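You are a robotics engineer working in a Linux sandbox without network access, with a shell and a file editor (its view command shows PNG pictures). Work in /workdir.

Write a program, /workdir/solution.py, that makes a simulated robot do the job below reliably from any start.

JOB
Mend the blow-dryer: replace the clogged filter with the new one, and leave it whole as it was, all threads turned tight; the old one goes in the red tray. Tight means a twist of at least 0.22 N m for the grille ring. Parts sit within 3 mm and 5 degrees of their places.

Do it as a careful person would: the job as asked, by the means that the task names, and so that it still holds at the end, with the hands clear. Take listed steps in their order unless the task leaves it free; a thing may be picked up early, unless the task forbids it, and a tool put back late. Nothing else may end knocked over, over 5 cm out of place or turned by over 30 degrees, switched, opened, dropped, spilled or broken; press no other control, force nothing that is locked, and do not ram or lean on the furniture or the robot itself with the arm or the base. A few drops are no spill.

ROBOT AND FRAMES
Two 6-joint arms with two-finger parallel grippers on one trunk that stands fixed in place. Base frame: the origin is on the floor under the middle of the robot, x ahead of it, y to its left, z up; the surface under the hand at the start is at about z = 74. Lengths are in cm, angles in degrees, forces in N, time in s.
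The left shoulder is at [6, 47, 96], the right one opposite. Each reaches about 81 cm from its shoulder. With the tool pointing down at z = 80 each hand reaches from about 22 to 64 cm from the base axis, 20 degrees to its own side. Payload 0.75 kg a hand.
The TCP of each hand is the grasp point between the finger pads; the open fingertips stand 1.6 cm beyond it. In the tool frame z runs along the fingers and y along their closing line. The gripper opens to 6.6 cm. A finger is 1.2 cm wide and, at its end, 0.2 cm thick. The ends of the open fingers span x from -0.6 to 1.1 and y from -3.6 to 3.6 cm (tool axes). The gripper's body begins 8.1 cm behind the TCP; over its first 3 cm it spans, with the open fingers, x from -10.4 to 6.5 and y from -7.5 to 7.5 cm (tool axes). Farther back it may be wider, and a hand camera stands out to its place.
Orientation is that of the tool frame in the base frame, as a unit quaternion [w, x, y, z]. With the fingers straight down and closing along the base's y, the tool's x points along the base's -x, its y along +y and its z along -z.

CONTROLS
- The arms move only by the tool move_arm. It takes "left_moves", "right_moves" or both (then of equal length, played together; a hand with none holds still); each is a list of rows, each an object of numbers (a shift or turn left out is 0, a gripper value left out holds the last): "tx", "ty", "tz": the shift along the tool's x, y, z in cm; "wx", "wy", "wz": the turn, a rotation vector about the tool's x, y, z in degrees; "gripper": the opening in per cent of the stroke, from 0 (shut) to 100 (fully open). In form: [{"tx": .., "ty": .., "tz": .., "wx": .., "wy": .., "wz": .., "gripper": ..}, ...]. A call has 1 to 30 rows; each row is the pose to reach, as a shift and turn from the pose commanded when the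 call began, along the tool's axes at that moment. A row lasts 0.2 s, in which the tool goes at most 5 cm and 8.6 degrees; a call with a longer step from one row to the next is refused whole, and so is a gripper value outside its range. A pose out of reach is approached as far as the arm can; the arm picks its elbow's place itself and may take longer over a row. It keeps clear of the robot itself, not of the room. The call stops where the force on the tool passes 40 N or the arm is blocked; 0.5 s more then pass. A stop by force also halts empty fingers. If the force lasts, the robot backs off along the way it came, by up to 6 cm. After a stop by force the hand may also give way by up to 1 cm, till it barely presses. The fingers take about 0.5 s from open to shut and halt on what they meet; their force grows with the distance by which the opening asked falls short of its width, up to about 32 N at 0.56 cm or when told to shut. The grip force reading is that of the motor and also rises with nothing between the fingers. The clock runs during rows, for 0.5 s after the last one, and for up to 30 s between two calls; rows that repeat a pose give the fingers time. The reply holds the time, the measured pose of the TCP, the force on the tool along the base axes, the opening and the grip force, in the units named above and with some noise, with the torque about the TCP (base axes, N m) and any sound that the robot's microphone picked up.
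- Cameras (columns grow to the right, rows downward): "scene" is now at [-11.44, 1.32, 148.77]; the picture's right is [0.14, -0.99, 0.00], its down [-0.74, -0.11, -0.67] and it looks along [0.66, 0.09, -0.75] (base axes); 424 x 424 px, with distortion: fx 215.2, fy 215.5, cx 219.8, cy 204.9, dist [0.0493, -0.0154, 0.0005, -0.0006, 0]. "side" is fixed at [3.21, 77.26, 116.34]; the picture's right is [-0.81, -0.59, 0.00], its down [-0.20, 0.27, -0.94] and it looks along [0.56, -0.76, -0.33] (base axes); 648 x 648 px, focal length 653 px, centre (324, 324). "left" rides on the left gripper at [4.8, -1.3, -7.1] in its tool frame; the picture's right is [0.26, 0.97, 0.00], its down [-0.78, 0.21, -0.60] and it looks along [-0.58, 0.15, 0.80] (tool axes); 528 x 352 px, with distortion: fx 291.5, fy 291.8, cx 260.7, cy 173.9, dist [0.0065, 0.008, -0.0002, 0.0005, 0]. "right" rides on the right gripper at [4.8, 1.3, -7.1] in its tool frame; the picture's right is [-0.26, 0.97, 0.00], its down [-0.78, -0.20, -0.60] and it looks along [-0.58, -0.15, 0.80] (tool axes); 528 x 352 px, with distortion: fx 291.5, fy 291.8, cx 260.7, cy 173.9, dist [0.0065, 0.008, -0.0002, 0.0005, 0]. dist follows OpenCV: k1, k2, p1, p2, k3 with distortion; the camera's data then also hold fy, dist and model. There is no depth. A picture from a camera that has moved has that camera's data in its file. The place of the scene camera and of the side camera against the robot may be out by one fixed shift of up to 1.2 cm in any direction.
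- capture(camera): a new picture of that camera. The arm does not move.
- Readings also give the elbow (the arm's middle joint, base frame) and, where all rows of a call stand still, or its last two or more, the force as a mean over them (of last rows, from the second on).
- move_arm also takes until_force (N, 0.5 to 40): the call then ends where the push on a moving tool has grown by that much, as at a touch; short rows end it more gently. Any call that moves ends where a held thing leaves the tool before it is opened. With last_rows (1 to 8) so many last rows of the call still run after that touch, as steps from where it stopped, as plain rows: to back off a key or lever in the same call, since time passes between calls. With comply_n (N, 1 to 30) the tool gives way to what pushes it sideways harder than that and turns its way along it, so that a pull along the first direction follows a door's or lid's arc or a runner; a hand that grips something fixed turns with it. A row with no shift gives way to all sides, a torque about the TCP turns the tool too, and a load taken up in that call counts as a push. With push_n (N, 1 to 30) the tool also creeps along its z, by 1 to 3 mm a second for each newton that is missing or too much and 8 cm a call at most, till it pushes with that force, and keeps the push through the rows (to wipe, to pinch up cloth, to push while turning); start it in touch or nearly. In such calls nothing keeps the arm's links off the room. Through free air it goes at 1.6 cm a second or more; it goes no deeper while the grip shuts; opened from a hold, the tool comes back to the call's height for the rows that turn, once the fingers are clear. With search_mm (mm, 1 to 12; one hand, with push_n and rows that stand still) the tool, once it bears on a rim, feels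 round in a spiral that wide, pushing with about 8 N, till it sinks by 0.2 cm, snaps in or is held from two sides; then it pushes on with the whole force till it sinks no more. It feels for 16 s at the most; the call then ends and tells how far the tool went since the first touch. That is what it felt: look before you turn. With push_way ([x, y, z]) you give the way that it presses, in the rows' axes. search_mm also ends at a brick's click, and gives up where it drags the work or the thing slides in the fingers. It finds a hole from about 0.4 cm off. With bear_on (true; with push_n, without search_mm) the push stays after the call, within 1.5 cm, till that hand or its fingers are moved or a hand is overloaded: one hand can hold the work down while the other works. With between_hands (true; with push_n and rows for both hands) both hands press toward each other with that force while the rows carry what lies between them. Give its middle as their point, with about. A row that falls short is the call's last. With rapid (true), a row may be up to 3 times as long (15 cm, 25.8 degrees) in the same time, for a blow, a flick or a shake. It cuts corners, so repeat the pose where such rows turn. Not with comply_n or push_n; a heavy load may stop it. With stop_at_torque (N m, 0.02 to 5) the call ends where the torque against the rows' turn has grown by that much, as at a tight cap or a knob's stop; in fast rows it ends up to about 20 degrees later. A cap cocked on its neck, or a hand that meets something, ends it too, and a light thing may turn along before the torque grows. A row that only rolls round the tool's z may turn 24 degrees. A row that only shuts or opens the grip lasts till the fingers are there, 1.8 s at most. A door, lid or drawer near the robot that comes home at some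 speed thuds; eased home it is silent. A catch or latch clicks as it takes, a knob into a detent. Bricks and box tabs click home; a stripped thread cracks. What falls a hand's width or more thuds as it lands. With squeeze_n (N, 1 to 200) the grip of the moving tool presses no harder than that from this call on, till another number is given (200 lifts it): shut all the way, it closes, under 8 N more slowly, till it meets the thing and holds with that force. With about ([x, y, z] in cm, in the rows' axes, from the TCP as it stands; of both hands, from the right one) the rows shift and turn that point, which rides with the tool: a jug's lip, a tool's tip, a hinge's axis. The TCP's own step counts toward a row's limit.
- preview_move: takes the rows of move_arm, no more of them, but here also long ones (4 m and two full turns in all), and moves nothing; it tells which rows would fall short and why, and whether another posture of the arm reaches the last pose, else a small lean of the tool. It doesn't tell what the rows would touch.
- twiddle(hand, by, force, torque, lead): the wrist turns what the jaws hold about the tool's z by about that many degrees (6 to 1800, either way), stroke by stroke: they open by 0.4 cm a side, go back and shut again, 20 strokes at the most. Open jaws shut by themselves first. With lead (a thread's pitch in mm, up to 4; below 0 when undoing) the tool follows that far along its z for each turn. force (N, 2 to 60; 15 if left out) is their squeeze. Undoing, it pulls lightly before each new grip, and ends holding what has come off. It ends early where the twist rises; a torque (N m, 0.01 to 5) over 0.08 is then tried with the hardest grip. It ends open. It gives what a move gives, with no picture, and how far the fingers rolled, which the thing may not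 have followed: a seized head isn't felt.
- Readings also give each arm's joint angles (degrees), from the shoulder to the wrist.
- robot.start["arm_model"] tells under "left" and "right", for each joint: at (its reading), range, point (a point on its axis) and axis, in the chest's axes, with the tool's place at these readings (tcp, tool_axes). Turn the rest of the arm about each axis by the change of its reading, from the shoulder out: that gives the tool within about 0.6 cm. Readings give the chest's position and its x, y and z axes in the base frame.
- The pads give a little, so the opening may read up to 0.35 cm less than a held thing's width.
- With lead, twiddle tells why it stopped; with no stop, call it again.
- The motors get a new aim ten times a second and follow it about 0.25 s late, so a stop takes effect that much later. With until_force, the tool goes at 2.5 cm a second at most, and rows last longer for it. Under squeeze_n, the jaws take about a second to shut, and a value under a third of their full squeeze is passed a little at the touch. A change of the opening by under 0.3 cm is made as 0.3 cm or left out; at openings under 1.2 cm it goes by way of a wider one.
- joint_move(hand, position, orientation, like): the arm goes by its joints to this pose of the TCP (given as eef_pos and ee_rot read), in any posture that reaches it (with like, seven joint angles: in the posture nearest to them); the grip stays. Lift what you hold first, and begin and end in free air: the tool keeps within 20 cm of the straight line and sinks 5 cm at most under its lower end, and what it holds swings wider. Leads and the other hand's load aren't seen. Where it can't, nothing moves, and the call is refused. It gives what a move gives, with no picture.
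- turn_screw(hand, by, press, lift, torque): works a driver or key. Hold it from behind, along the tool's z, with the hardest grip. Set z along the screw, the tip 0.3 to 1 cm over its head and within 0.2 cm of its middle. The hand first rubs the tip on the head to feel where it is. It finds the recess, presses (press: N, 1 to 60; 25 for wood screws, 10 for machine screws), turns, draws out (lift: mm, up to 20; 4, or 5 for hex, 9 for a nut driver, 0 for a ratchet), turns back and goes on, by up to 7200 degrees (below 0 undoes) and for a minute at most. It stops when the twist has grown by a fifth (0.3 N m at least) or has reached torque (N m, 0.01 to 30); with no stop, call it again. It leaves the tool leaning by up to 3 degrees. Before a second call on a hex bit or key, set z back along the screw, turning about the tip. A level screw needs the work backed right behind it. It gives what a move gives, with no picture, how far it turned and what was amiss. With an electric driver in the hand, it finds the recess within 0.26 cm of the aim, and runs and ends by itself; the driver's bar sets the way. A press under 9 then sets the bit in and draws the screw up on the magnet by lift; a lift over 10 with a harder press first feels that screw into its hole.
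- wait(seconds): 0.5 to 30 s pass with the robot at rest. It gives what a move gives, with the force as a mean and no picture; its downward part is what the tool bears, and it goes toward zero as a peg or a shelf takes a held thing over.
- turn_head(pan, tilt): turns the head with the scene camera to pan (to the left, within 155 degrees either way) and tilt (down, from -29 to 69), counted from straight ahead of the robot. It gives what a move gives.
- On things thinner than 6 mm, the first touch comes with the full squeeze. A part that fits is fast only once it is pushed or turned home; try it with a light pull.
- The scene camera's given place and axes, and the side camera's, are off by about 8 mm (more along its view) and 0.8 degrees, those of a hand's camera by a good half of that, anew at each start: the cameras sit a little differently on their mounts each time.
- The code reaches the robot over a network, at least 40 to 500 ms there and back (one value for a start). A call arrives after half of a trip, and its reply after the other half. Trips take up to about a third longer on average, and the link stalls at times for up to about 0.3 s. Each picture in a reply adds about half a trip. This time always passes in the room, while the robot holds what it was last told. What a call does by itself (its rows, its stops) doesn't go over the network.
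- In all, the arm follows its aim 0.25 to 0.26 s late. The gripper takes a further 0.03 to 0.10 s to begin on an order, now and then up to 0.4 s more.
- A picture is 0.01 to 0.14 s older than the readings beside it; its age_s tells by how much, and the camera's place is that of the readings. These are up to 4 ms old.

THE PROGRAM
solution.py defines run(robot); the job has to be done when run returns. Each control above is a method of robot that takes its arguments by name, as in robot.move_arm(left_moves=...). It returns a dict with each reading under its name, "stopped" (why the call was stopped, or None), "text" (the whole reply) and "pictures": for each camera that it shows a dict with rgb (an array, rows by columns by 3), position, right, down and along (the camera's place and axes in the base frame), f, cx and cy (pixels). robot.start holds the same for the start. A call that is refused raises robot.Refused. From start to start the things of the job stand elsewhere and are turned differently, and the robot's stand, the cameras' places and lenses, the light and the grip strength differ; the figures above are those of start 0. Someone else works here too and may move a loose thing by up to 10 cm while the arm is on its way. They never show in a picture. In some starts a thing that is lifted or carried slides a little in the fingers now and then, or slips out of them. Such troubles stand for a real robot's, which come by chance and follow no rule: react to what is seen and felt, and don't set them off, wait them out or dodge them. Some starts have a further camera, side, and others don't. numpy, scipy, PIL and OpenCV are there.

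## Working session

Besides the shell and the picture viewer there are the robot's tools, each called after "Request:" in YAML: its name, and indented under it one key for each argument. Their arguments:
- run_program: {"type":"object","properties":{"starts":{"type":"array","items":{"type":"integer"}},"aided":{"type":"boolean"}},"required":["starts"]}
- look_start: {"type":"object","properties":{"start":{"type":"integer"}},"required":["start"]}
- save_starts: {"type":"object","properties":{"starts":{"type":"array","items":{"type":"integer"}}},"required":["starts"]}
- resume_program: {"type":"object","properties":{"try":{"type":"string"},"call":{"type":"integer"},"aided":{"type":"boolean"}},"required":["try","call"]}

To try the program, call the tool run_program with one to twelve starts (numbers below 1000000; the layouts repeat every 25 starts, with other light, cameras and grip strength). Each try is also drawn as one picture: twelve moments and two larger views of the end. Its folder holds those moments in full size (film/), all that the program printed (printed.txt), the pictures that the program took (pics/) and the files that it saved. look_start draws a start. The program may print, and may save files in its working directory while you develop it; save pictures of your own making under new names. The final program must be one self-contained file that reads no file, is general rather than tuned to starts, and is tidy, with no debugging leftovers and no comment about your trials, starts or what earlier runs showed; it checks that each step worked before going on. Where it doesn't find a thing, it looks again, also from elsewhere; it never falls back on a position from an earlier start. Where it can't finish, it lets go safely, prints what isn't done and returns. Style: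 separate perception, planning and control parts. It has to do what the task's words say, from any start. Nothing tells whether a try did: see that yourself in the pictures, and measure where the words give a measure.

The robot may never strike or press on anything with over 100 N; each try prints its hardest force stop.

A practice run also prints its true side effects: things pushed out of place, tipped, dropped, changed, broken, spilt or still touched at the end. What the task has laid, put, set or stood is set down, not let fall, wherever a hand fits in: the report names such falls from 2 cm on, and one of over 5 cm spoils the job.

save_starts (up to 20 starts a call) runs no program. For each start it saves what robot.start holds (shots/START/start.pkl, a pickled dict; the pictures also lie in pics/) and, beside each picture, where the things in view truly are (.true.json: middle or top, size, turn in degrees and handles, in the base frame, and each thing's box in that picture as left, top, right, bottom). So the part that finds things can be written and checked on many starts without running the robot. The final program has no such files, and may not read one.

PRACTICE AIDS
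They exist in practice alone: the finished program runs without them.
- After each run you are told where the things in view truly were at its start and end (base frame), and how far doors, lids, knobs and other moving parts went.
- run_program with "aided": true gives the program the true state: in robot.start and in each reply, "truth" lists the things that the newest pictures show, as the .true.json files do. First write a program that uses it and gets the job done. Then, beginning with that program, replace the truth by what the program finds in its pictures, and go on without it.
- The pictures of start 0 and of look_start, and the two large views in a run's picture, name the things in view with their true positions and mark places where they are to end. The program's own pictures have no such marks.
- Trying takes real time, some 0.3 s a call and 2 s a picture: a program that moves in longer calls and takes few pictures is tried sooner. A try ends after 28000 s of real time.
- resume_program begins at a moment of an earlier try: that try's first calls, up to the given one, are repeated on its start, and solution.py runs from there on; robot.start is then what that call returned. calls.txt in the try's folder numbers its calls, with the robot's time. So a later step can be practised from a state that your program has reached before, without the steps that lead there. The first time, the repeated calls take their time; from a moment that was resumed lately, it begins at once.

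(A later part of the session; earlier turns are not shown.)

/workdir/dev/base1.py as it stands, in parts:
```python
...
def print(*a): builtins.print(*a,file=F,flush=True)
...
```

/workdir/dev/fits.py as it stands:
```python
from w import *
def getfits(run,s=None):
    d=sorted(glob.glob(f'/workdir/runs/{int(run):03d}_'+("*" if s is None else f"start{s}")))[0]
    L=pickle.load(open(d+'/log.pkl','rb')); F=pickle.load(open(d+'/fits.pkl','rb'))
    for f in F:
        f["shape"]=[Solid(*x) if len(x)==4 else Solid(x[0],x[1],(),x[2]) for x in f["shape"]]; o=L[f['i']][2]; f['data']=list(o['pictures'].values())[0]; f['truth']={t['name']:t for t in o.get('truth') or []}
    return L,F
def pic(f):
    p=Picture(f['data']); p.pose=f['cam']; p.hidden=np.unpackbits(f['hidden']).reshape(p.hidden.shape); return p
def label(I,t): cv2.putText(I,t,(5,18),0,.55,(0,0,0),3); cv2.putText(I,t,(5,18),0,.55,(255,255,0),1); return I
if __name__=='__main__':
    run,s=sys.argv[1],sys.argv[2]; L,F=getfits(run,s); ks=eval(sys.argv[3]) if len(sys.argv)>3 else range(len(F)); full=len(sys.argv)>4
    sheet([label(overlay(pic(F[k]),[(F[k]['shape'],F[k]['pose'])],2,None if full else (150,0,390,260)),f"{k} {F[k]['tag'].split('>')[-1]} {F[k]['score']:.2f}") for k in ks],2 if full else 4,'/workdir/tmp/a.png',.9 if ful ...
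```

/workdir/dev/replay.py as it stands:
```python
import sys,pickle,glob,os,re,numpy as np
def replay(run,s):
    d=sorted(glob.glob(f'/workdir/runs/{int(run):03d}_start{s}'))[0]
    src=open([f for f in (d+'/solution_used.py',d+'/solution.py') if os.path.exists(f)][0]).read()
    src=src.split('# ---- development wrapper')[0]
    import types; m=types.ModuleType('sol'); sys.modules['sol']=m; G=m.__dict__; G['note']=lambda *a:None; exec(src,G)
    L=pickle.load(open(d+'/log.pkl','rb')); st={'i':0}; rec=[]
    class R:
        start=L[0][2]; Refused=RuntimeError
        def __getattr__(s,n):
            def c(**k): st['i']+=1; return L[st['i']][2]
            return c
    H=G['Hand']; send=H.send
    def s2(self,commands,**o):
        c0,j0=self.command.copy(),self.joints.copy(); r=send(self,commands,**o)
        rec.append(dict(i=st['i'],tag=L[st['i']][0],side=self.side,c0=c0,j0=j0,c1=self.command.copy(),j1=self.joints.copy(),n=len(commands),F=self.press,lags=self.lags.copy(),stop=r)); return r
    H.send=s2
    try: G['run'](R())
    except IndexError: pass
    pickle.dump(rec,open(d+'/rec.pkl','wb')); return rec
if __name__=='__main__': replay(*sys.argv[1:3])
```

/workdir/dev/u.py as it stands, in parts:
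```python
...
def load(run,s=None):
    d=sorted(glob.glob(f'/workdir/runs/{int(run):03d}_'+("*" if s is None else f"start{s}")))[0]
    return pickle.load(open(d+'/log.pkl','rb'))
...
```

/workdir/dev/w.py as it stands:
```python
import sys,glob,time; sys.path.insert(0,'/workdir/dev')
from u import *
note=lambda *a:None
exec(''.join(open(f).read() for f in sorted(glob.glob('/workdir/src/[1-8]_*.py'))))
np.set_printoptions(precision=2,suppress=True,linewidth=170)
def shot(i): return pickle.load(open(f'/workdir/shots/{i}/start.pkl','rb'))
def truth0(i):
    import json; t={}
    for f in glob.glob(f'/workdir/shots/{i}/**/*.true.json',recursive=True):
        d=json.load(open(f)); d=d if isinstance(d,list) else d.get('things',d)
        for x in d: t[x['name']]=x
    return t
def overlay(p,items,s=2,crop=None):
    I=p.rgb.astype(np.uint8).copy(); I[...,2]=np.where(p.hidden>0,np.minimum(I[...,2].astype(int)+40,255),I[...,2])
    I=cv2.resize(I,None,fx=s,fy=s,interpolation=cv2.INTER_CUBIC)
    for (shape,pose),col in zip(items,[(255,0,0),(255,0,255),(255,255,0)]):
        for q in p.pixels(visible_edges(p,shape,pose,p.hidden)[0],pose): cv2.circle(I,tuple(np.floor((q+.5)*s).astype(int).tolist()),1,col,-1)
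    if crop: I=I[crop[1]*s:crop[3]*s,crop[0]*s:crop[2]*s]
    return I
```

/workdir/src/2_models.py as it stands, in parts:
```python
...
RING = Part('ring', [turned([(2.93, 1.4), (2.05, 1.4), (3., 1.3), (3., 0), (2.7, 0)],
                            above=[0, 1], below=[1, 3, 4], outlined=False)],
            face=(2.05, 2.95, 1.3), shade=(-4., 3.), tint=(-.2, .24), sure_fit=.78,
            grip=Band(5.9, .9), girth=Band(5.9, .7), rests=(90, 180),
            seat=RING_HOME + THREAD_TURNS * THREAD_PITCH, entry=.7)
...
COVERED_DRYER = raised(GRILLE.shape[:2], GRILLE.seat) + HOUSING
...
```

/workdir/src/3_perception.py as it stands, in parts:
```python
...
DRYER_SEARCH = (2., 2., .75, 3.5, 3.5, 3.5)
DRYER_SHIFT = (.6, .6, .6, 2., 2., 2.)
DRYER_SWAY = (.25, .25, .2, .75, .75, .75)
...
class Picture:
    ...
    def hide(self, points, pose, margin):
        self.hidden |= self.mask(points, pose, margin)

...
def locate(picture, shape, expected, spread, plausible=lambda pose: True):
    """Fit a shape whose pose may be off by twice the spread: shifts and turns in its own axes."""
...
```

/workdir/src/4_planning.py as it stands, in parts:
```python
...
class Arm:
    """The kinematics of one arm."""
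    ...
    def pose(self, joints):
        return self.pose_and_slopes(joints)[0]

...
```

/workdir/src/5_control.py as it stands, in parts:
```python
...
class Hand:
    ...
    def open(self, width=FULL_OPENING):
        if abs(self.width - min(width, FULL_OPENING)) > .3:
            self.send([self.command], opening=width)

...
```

View /workdir/tmp/a.png

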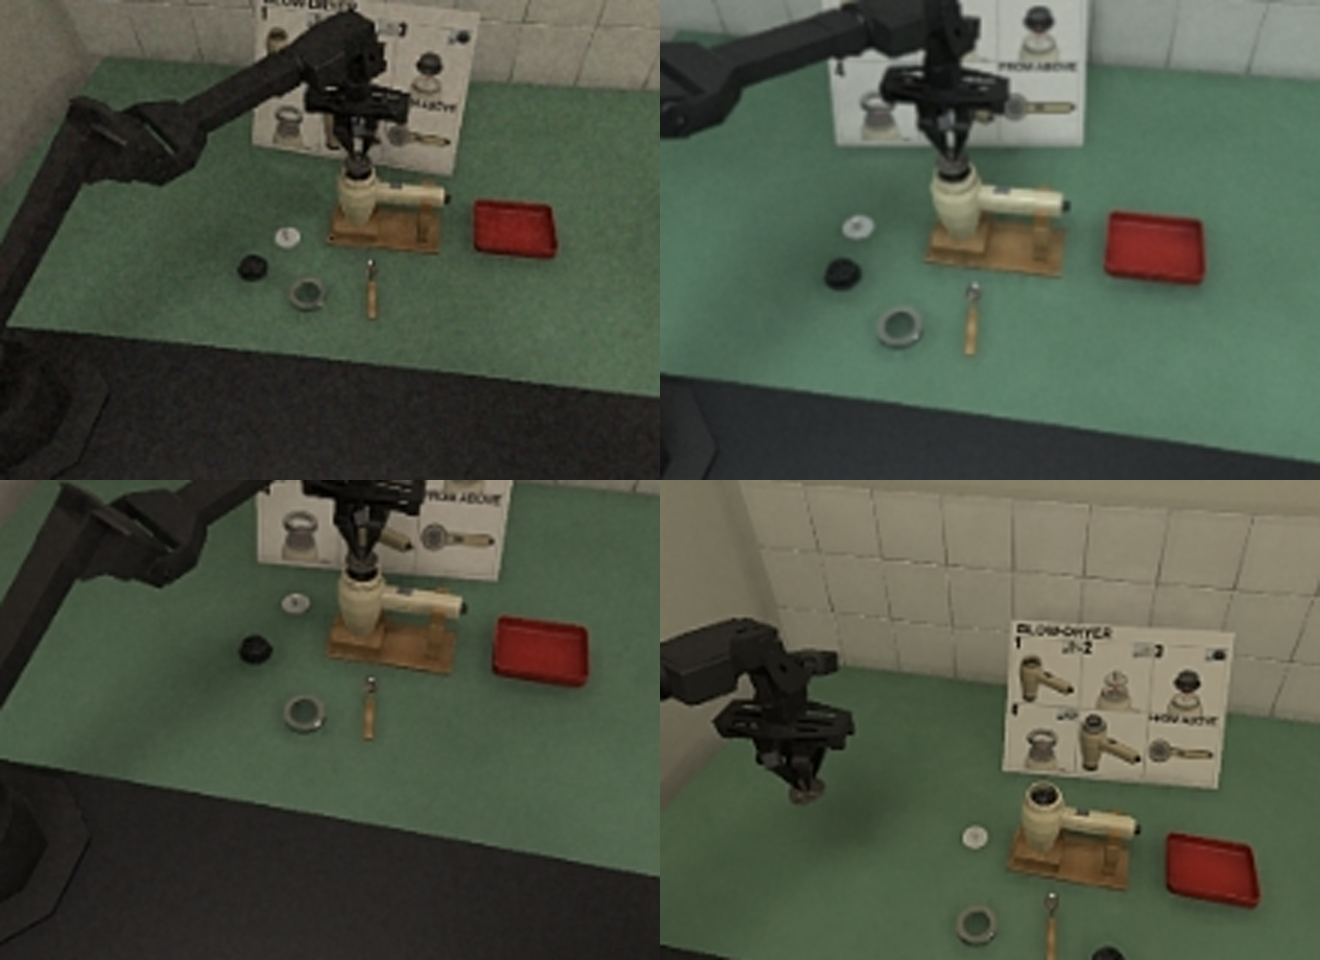

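```bash
cd /workdir/dev && python replay.py 14 9 && python - <<'EOF'
from w import *
R=pickle.load(open('/workdir/runs/014_start9/rec.pkl','rb')); L=load(14,9); A=Arm(L[0][2],'left')
for r in R[::16]:
    if r['side']=='left': print(r['i'],r['lags'][0],r['lags'][1])
for r in R:
    if 164<=r['i']<=203 or 113<=r['i']<=125: print(r['i'],r['tag'].split('>')[-3:-1],'dc',(r['c1']-r['c0'])[[1,2,4]],'dj',(r['j1']-r['j0'])[[1,2,4]],'lag',(r['j1']-r['c1'])[[1,2,4]],'elbow',r['j1'][2].round(),'z',A.pose(r['j1'])[2,3].round(2),'F',r['F'])
EOF
```

```text
The dryer is mended, and the clogged filter lies in the tray.
1 [0.2  1.9  0.1  0.2  0.45 0.3 ] [-0.1  -0.45 -0.55 -0.2  -0.2  -0.3 ]
26 [0.11 1.8  0.1  0.2  0.25 0.27] [-0.06 -0.68 -0.46 -0.22 -0.09 -0.21]
50 [0.11 2.01 0.11 0.2  0.26 0.4 ] [-0.08 -0.74 -0.36 -0.22 -0.05 -0.07]
74 [0.07 2.01 0.   0.2  0.46 0.08] [-0.08 -0.59 -0.57 -0.22 -0.01 -0.07]
98 [0.07 1.82 0.29 0.2  0.31 0.08] [-0.14 -0.64 -0.37 -0.34 -0.02 -0.13]
122 [0.06 2.33 0.11 0.09 0.69 0.12] [-0.1  -0.42 -0.93 -0.34  0.14 -0.13]
146 [0.06 1.91 0.34 0.14 0.27 0.05] [-0.12 -0.75 -0.51 -0.13 -0.06 -0.13]
172 [0.17 1.96 0.55 0.16 0.33 0.37] [-0.13 -0.83 -0.35 -0.19 -0.16 -0.14]
196 [0.17 1.96 0.34 0.12 0.42 0.37] [-0.13 -1.1  -0.57 -0.15  0.05 -0.23]
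212 [0.17 2.17 0.34 0.12 0.63 0.37] [-0.13 -1.1  -0.78 -0.15  0.05 -0.23]
113 ['pick_up', 'move'] dc [-5.11 -0.83  3.32] dj [-2.56 -0.48  3.36] lag [2.28 0.19 0.14] elbow 57.0 z 79.44 F -3.4
115 ['go', 'move'] dc [ -2.97 -20.89  24.68] dj [ -2.46 -24.    26.33] lag [ 2.73 -2.85  1.66] elbow 33.0 z 94.27 F 1.8
117 ['settle', 'move'] dc [ 0.23  2.29 -2.15] dj [-0.03  4.12 -3.19] lag [ 2.48 -1.01  0.59] elbow 37.0 z 92.13 F 0.5
118 ['settle', 'trim'] dc [-0.01  0.    0.2 ] dj [-0.19  0.43 -0.18] lag [ 2.3  -0.58  0.21] elbow 37.0 z 92.09 F 0.4
120 ['feel_down', 'trim'] dc [3.15 0.   0.01] dj [0.29 0.15 0.16] lag [-0.48 -0.55  0.4 ] elbow 37.0 z 91.7 F 1.1
121 ['feel_down', 'trim'] dc [ 0.35  0.   -0.17] dj [ 0.06  1.14 -1.04] lag [-0.77  0.59 -0.47] elbow 39.0 z 91.04 F 2.2
122 ['feel_down', 'trim'] dc [ 0.35  0.   -0.22] dj [ 0.66 -0.59  0.41] lag [-0.46  0.    0.16] elbow 38.0 z 90.69 F -1.7
123 ['feel_down', 'trim'] dc [ 0.35  0.   -0.22] dj [ 0.4  -0.25  0.1 ] lag [-0.41 -0.25  0.48] elbow 38.0 z 90.42 F 0.7
124 ['feel_down', 'trim'] dc [ 0.36  0.   -0.21] dj [ 0.26 -0.39 -0.05] lag [-0.52 -0.64  0.64] elbow 37.0 z 90.37 F 2.0
125 ['feel_down', 'trim'] dc [ 0.35  0.   -0.03] dj [ 0.09  0.01 -0.35] lag [-0.78 -0.63  0.32] elbow 37.0 z 90.28 F 13.8
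164 ['pick_up', 'move'] dc [-6.59 -0.89  5.  ] dj [-4.5  -0.4   4.54] lag [ 1.47  0.48 -0.05] elbow 107.0 z 79.66 F -2.8
166 ['go', 'move'] dc [ 27.65 -75.38  51.51] dj [ 25.26 -75.    51.29] lag [-0.9   0.82 -0.3 ] elbow 31.0 z 93.26 F -0.7
168 ['settle', 'move'] dc [-3.25  3.87 -3.19] dj [-0.84  3.87 -3.2 ] lag [ 2.36 -0.69  0.59] elbow 34.0 z 92.02 F 0.3
169 ['settle', 'trim'] dc [-0.26  0.    0.01] dj [-0.44  0.45 -0.36] lag [ 2.19 -0.24  0.22] elbow 34.0 z 92.22 F 0.9
170 ['settle', 'trim'] dc [ 0.01  0.   -0.  ] dj [-0.04 -0.02  0.21] lag [ 2.14 -0.25  0.44] elbow 34.0 z 92.27 F -1.9
172 ['feel_down', 'trim'] dc [ 3.4   0.   -0.07] dj [-0.08  2.01 -1.49] lag [-1.25  1.61 -0.98] elbow 36.0 z 91.29 F 0.9
173 ['feel_down', 'trim'] dc [ 0.35  0.   -0.25] dj [ 0.77 -0.56  0.3 ] lag [-0.83  1.05 -0.43] elbow 36.0 z 90.81 F -0.8
174 ['feel_down', 'trim'] dc [ 0.35  0.   -0.24] dj [ 0.21 -0.26  0.04] lag [-0.96  0.79 -0.15] elbow 35.0 z 90.73 F 5.4
177 ['back_off', 'move'] dc [ 1.97 -6.71  5.26] dj [ 1.63 -7.95  6.22] lag [ 0.11 -0.89  0.76] elbow 28.0 z 93.23 F -2.1
179 ['grip_ring', 'move'] dc [-5.36  6.07 -3.34] dj [-3.49  6.83 -3.74] lag [ 1.94 -0.04  0.21] elbow 35.0 z 93.13 F -0.9
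181 ['settle', 'move'] dc [ 4.14 -0.37 -0.08] dj [ 0.71  0.86 -1.03] lag [-1.26  0.72 -0.38] elbow 35.0 z 91.99 F 1.9
182 ['settle', 'move'] dc [-0.34  3.62 -3.12] dj [ 0.63  2.13 -2.2 ] lag [-0.29 -0.76  0.55] elbow 37.0 z 90.25 F 2.8
183 ['settle', 'trim'] dc [-2.58  0.    0.14] dj [-0.2   0.42 -0.08] lag [ 2.09 -0.34  0.32] elbow 38.0 z 90.23 F -0.3
184 ['settle', 'trim'] dc [-0.35  0.   -0.07] dj [-0.18  0.19 -0.12] lag [ 2.27 -0.16  0.27] elbow 38.0 z 90.31 F -3.0
185 ['settle', 'trim'] dc [-0.28  0.   -0.1 ] dj [-0.18 -0.64  0.38] lag [ 2.37 -0.8   0.75] elbow 37.0 z 90.82 F -0.4
186 ['grip_ring', 'take'] dc [0. 0. 0.] dj [-0.32 -0.28  0.34] lag [ 2.05 -1.08  1.09] elbow 37.0 z 91.29 F -4.0
187 ['feel_down', 'trim'] dc [ 3.38  0.   -0.08] dj [ 0.33  0.3  -0.64] lag [-0.99 -0.77  0.54] elbow 37.0 z 90.8 F 6.5
189 ['turn_ring', 'roll'] dc [-0.01  0.35 -0.34] dj [ 0.1   0.51 -1.03] lag [-0.88 -0.61 -0.15] elbow 38.0 z 90.43 F 14.6
191 ['back_off', 'move'] dc [ 2.44 -6.47  5.38] dj [ 0.58 -4.97  4.64] lag [-1.33  2.32 -1.32] elbow 34.0 z 91.96 F -2.1
193 ['grip_ring', 'move'] dc [ 0.15 -1.32  1.86] dj [ 1.75 -4.75  3.85] lag [ 0.27 -1.11  0.68] elbow 29.0 z 92.68 F -1.2
195 ['settle', 'move'] dc [ 0.19 -0.52 -0.48] dj [-0.1   0.76 -1.43] lag [ 0.51 -0.86  0.51] elbow 29.0 z 92.4 F 1.4
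196 ['settle', 'trim'] dc [2.03 0.   0.16] dj [ 1.55  0.08 -0.03] lag [ 0.04 -0.78  0.32] elbow 29.0 z 90.8 F 0.0
197 ['settle', 'trim'] dc [-2.78  0.    0.15] dj [-0.06 -0.17  0.47] lag [ 2.75 -0.95  0.64] elbow 29.0 z 90.95 F -2.9
198 ['settle', 'trim'] dc [-0.74  0.   -0.13] dj [-0.89 -0.91  0.53] lag [ 2.6  -1.86  1.3 ] elbow 28.0 z 92.32 F -2.0
199 ['settle', 'trim'] dc [ 4.06  0.   -0.05] dj [ 2.04 -0.14 -0.08] lag [ 0.59 -2.    1.27] elbow 27.0 z 90.34 F -1.0
200 ['settle', 'move'] dc [-3.85  3.09 -2.48] dj [-1.41  2.98 -2.49] lag [ 3.03 -2.11  1.26] elbow 30.0 z 90.2 F 0.5
201 ['grip_ring', 'take'] dc [0. 0. 0.] dj [-0.22  0.25 -0.02] lag [ 2.81 -1.86  1.24] elbow 31.0 z 90.29 F 0.1
202 ['feel_down', 'trim'] dc [ 4.26  0.   -0.1 ] dj [-0.32  0.8  -0.71] lag [-1.76 -1.06  0.63] elbow 32.0 z 90.19 F 11.6
203 ['turn_ring', 'roll'] dc [-0.58 -1.74  0.86] dj [ 1.18 -0.69  0.23] lag [0. 0. 0.] elbow 31.0 z 89.35 F 2.8
```

```bash
cd /workdir/dev && cat > t10.py <<'EOF'
from fits import *
L,F=getfits(14,20)
p=pic(F[22]); ring=F[22]['pose']; p.hide(RING.points,ring,3); D=F[21]['pose']
for sp in (DRYER_SWAY,DRYER_SHIFT,DRYER_SEARCH):
    f=locate(p,COVERED_DRYER,D,sp); print(sp,round(f.score,2),(inv(f.pose)@ring)[:3,3],f.pose[:3,3]-D[:3,3])
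for run,s in ((13,1),(14,0),(14,9),(14,12)):
    L,F=getfits(run,s); k=[k for k,f in enumerate(F) if 'unscrew_ring>watch>track' in f['tag']][0]
    p=pic(F[k]); ring=F[k-1]['pose']; D=F[k]['expected']
    for sp in (DRYER_SWAY,DRYER_SHIFT,DRYER_SEARCH):
        f=locate(p,COVERED_DRYER,D,sp); print(s,sp,round(f.score,2),(inv(f.pose)@ring)[:3,3],f.pose[:3,3]-D[:3,3])
EOF
python t10.py
```

```text
(0.25, 0.25, 0.2, 0.75, 0.75, 0.75) 0.9 [-0.02 -0.07  0.  ] [-0.19 -0.12  1.45]
(0.6, 0.6, 0.6, 2.0, 2.0, 2.0) 0.91 [-0.04 -0.   -0.15] [-0.17 -0.19  1.61]
(2.0, 2.0, 0.75, 3.5, 3.5, 3.5) 0.91 [-0.04  0.01 -0.17] [-0.17 -0.21  1.62]
1 (0.25, 0.25, 0.2, 0.75, 0.75, 0.75) 0.86 [0.11 0.13 1.81] [-0.15 -0.15 -0.16]
1 (0.6, 0.6, 0.6, 2.0, 2.0, 2.0) 0.88 [0.14 0.18 1.79] [-0.17 -0.18 -0.15]
1 (2.0, 2.0, 0.75, 3.5, 3.5, 3.5) 0.86 [0.15 0.2  1.79] [-0.17 -0.2  -0.14]
0 (0.25, 0.25, 0.2, 0.75, 0.75, 0.75) 0.81 [ 0.09 -0.05  0.81] [-0.13  0.08 -0.2 ]
0 (0.6, 0.6, 0.6, 2.0, 2.0, 2.0) 0.75 [-0.03 -0.09  0.79] [-0.02  0.12 -0.18]
0 (2.0, 2.0, 0.75, 3.5, 3.5, 3.5) 0.75 [-0.04 -0.09  0.78] [-0.01  0.12 -0.17]
9 (0.25, 0.25, 0.2, 0.75, 0.75, 0.75) 0.87 [-0.    0.15  1.31] [-0.1  -0.2  -0.07]
9 (0.6, 0.6, 0.6, 2.0, 2.0, 2.0) 0.86 [0.01 0.2  1.32] [-0.1  -0.24 -0.07]
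9 (2.0, 2.0, 0.75, 3.5, 3.5, 3.5) 0.87 [0.01 0.21 1.32] [-0.11 -0.25 -0.07]
12 (0.25, 0.25, 0.2, 0.75, 0.75, 0.75) 0.82 [-0.   -0.03  0.78] [-0.03 -0.13 -0.1 ]
12 (0.6, 0.6, 0.6, 2.0, 2.0, 2.0) 0.82 [-0.   -0.01  0.79] [-0.03 -0.15 -0.1 ]
12 (2.0, 2.0, 0.75, 3.5, 3.5, 3.5) 0.82 [-0.   -0.01  0.79] [-0.03 -0.15 -0.1 ]
```

```bash
cd /workdir && cat src/1_geometry.py src/2_models.py
```

```text
"""Replace the clogged filter of a blow-dryer and put the old one in the red tray.

Lengths are in cm and angles in degrees; a pose is a 4 x 4 matrix in the base frame.
"""
from contextlib import suppress
from dataclasses import dataclass, replace
from functools import cached_property, partial
from itertools import chain, islice, product
from operator import attrgetter

import cv2
import numpy as np
from numpy.linalg import inv, norm
from scipy.ndimage import distance_transform_edt, gaussian_filter1d
from scipy.spatial.transform import Rotation

# ======================================================================================
# Geometry
# ======================================================================================

UP = np.array([0., 0., 1.])
FINGERS_DOWN = np.diag([-1., 1., -1.])


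def rotation(vector):
    return cv2.Rodrigues(np.radians(np.asarray(vector, float)))[0]


def rotation_vector(axes):
    return np.degrees(Rotation.from_matrix(axes).as_rotvec())


def frame(position=(0, 0, 0), axes=np.eye(3)):
    pose = np.eye(4)
    pose[:3, :3], pose[:3, 3] = axes, position
    return pose


def transform(pose, points):
    return np.asarray(points) @ pose[:3, :3].T + pose[:3, 3]


def unit(vector):
    return vector / (norm(vector, axis=-1, keepdims=True) + 1e-12)


def angle_between(start, end):
    return np.degrees(np.arctan2(norm(np.cross(start, end)), np.dot(start, end)))


def swing(start, end):
    """The shortest turn from one direction to another, as a rotation vector."""
    return unit(np.cross(start, end)) * angle_between(start, end)


def tilt(pose):
    return angle_between(UP, pose[:3, 2])


def nudged(pose, change):
    """The pose shifted by change[:3] and turned by change[3:], both in its own axes."""
    return pose @ frame(change[:3], rotation(change[3:]))


def apart(places, place):
    """The distance as seen from above."""
    return norm(np.asarray(places)[..., :2] - np.asarray(place)[..., :2], axis=-1)


def robust_fit(residuals, guess, spread, outlier, noise):
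    """Gauss-Newton steps that play down outliers; the values stay within about spread of 0."""
    prior = 1 / np.square(spread)
    for _ in range(3):
        errors = residuals(guess)
        slopes = np.stack([residuals(guess + step) - errors
                           for step in 1e-4 * np.eye(len(guess))], 1) / 1e-4
        weighted = slopes.T / ((1 + (errors / outlier) ** 2) * noise) ** 2
        guess = guess - np.linalg.solve(weighted @ slopes + np.diag(prior),
                                        weighted @ errors + prior * guess)
    return guess


# ======================================================================================
# Shapes of the things and of the gripper
# ======================================================================================

@dataclass(eq=False)
class Solid:
    """A convex body. A shape is a list of them, the uppermost first."""
    points: np.ndarray
    above: tuple = ()       # closed runs of point numbers that show as edges from above
    below: tuple = ()       # and from below
    outlined: bool = True   # whether the outline shows as an edge


def turned(profile, above=(), below=(), outlined=True, count=96):
    """A body of revolution from (radius, height) pairs; above and below pick those that show."""
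    angles = np.linspace(0, 2 * np.pi, count, endpoint=False)
    points = [np.c_[r * np.cos(angles), r * np.sin(angles), np.full(count, z)]
              for r, z in profile]
    loops = (tuple(np.arange(count) + count * k for k in side) for side in (above, below))
    return Solid(np.vstack(points), *loops, outlined)


def block(xs, ys, zs, top_only=False):
    corners = [(xs[i], ys[j], z) for z in zs for i, j in ((0, 0), (1, 0), (1, 1), (0, 1))]
    return Solid(np.array(corners, float), (np.arange(4, 8),) * top_only, outlined=not top_only)


def rounded_bar(half_width, half_height, radius, ys, z):
    angles = (np.arange(48) + .5) * np.pi / 24
    arcs = np.c_[np.cos(angles), np.zeros(48), np.sin(angles)]
    section = radius * arcs + np.sign(arcs) * [half_width - radius, 0, half_height - radius]
    return Solid(np.vstack([section + [0, y, z] for y in ys]))


def raised(shape, height):
    return [replace(solid, points=solid.points + height * UP) for solid in shape]


@dataclass
class Band:
    """A round band of a part that the fingers can take."""
    width: float
    height: float


@dataclass(eq=False)
class Part:
    """A round part; its origin is the middle of its underside."""
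    name: str
    shape: list
    face: tuple     # inner radius, outer radius and height of what shows from above
    shade: tuple    # least and greatest brightness against the mat, as logarithms
    tint: tuple     # and redness
    sure_fit: float     # the score above which a fit of its shape is beyond doubt
    grip: Band      # where it is held for fitting
    girth: Band     # where it is held when it has tumbled over
    rests: tuple    # the tilts other than upright in which it can lie
    seat: float     # its height over the neck's rim where it comes to rest
    entry: float    # the height at which its close fit begins

    @property
    def sunk(self):
        """Whether its outline is hidden in the bore once it is seated."""
        return self.seat + self.face[2] < 0

    @cached_property
    def points(self):
        return np.vstack([solid.points for solid in self.shape])

    def lying(self, place, axes=np.eye(3), floor=0.):
        """Its pose when it touches the table, or a floor that high over it, at a place."""
        points = self.points @ axes.T
        middle = (points.min(0) + points.max(0)) / 2
        return frame([*(place[:2] - middle[:2]), TABLE + floor - points[:, 2].min()], axes)


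TABLE = 74.
NECK_HEIGHT = 14.5
RING_HOME = -.8
THREAD_PITCH = .2
THREAD_TURNS = 2.
TRAY_SIZE, TRAY_FLOOR, TRAY_RIM = np.array([11., 14.]), .4, 2.6

FILTER_SHAPE = [turned([(.5, 2.4), (.6, 2.2), (.6, .55)], above=[0]), turned([(2.2, .55)]),
                turned([(2.2, .55), (2.2, 0)])]
OLD_FILTER, NEW_FILTER = (
    Part(name, FILTER_SHAPE, face=(0, 2.2, .5), shade=shade, tint=tint, sure_fit=.65,
         grip=Band(1.1, 1.7), girth=Band(4.3, .3), rests=(132,), seat=-1.3, entry=0.)
    for name, shade, tint in (('clogged filter', (-.9, .05), (.08, .3)),
                              ('new filter', (0., 3.), (-.2, .18))))
GRILLE = Part('grille', [turned([(2., 2.4), (2., .95)]), turned([(2.6, .95), (2.6, .6)]),
                         turned([(2.2, .6), (2.2, 0)])],
              face=(0, 2.6, .9), shade=(-4., -.5), tint=(-.2, .18), sure_fit=.72,
              grip=Band(3.9, 2.), girth=Band(5.1, .8), rests=(112, 180), seat=-.6, entry=0.)
RING = Part('ring', [turned([(2.93, 1.4), (2.05, 1.4), (3., 1.3), (3., 0), (2.7, 0)],
                            above=[0, 1], below=[1, 3, 4], outlined=False)],
            face=(2.05, 2.95, 1.3), shade=(-4., 3.), tint=(-.2, .24), sure_fit=.78,
            grip=Band(5.9, .9), girth=Band(5.9, .7), rests=(90, 180),
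            seat=RING_HOME + THREAD_TURNS * THREAD_PITCH, entry=.7)

# The dryer's origin is the middle of its neck's rim; its handle points along -y.
HOUSING = [turned([(3., -1.2), (3.4, -2.47), (3.4, -5.3), (2.28, -11.)]),
           block((-.58, .58), (-7.0, -5.1), (-2.8, -2.4)),
           rounded_bar(1.36, 1.67, .97, (-2., -14.33), -4.48)]
CRADLE = [block((-2.55, -1.55), (-12.79, -10.86), (-6.3, -3.39), top_only=True),
          block((1.55, 2.55), (-12.79, -10.86), (-6.3, -3.39), top_only=True),
          Solid(block((-2.55, 2.55), (-12.79, -10.86), (-13.76, -6.3)).points, outlined=False),
          block((-3.8, 3.8), (-3.8, 3.8), (-13.76, -11.03), top_only=True),
          block((-4.45, 4.45), (-14.96, 4.94), (-14.5, -13.76))]
NECK = [turned([(2.65, 0), (2.29, 0), (2.65, -1.2)], above=[0, 1], outlined=False)]
OPEN_DRYER = NECK + HOUSING
COVERED_DRYER = raised(GRILLE.shape[:2], GRILLE.seat) + HOUSING


def whole_dryer(ring_height):
    hat = turned([(2., 1.8), (2., ring_height + 1.4)])
    ring = turned([(2.93, 1.4), (3., 1.3), (3., 0)], above=[0], outlined=False)
    return [hat] + raised([ring], ring_height) + HOUSING


FULL_OPENING = 6.6
# The shut finger on the tool's +y side: its straight edges, then its blade and its knuckle.
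FINGER_EDGES = (([1.522, 1.518, -1.5], [.881, .22, 1.6], 14),
                ([.881, -.01, 1.6], [-.096, -.01, 1.6], 6),
                ([-.096, -.01, 1.6], [-1.916, .493, -3.5], 18))
FINGER_BODIES = (
    np.array([[.88, 0, 1.6], [-.1, 0, 1.6], [.88, .22, 1.6], [-2.8, .74, -6], [-2.8, 3, -6],
              [2, .53, -3.8], [2, 2.48, -3.8], [2, .7, -6], [2, 2.5, -6]]),
    np.array([[x, y, z] for y in (.65, 2.4)
              for x, z in ((2, -3.8), (2.9, -4.6), (3.25, -5.3), (3.25, -6.2), (1, -6.2))]))
PAD = np.array([.3, 0, 1.1])    # where the fingers hold a part, in the tool frame
FINGERTIPS = np.array([*product((-.1, .9), (-3.5, 3.5), [1.6])])
# Points on the gripper's rail, cameras, knuckles and wrist, in the tool frame.
GRIPPER_BODY = np.array([*product((-2.8, 0, 2.8), (-7.5, -4, 4, 7.5), [-8.]),
                         *product((4, 6.5), (-3, 0, 3), [-6.]),
                         *product((-10.8, -7), (-2.6, 0, 2.6), [-10.5]),
                         *product((-2.8, 3.2), (-5.8, 5.8), [-4.]),
                         *product((-4, 4), (-4, 4), (-15., -23.))])
```

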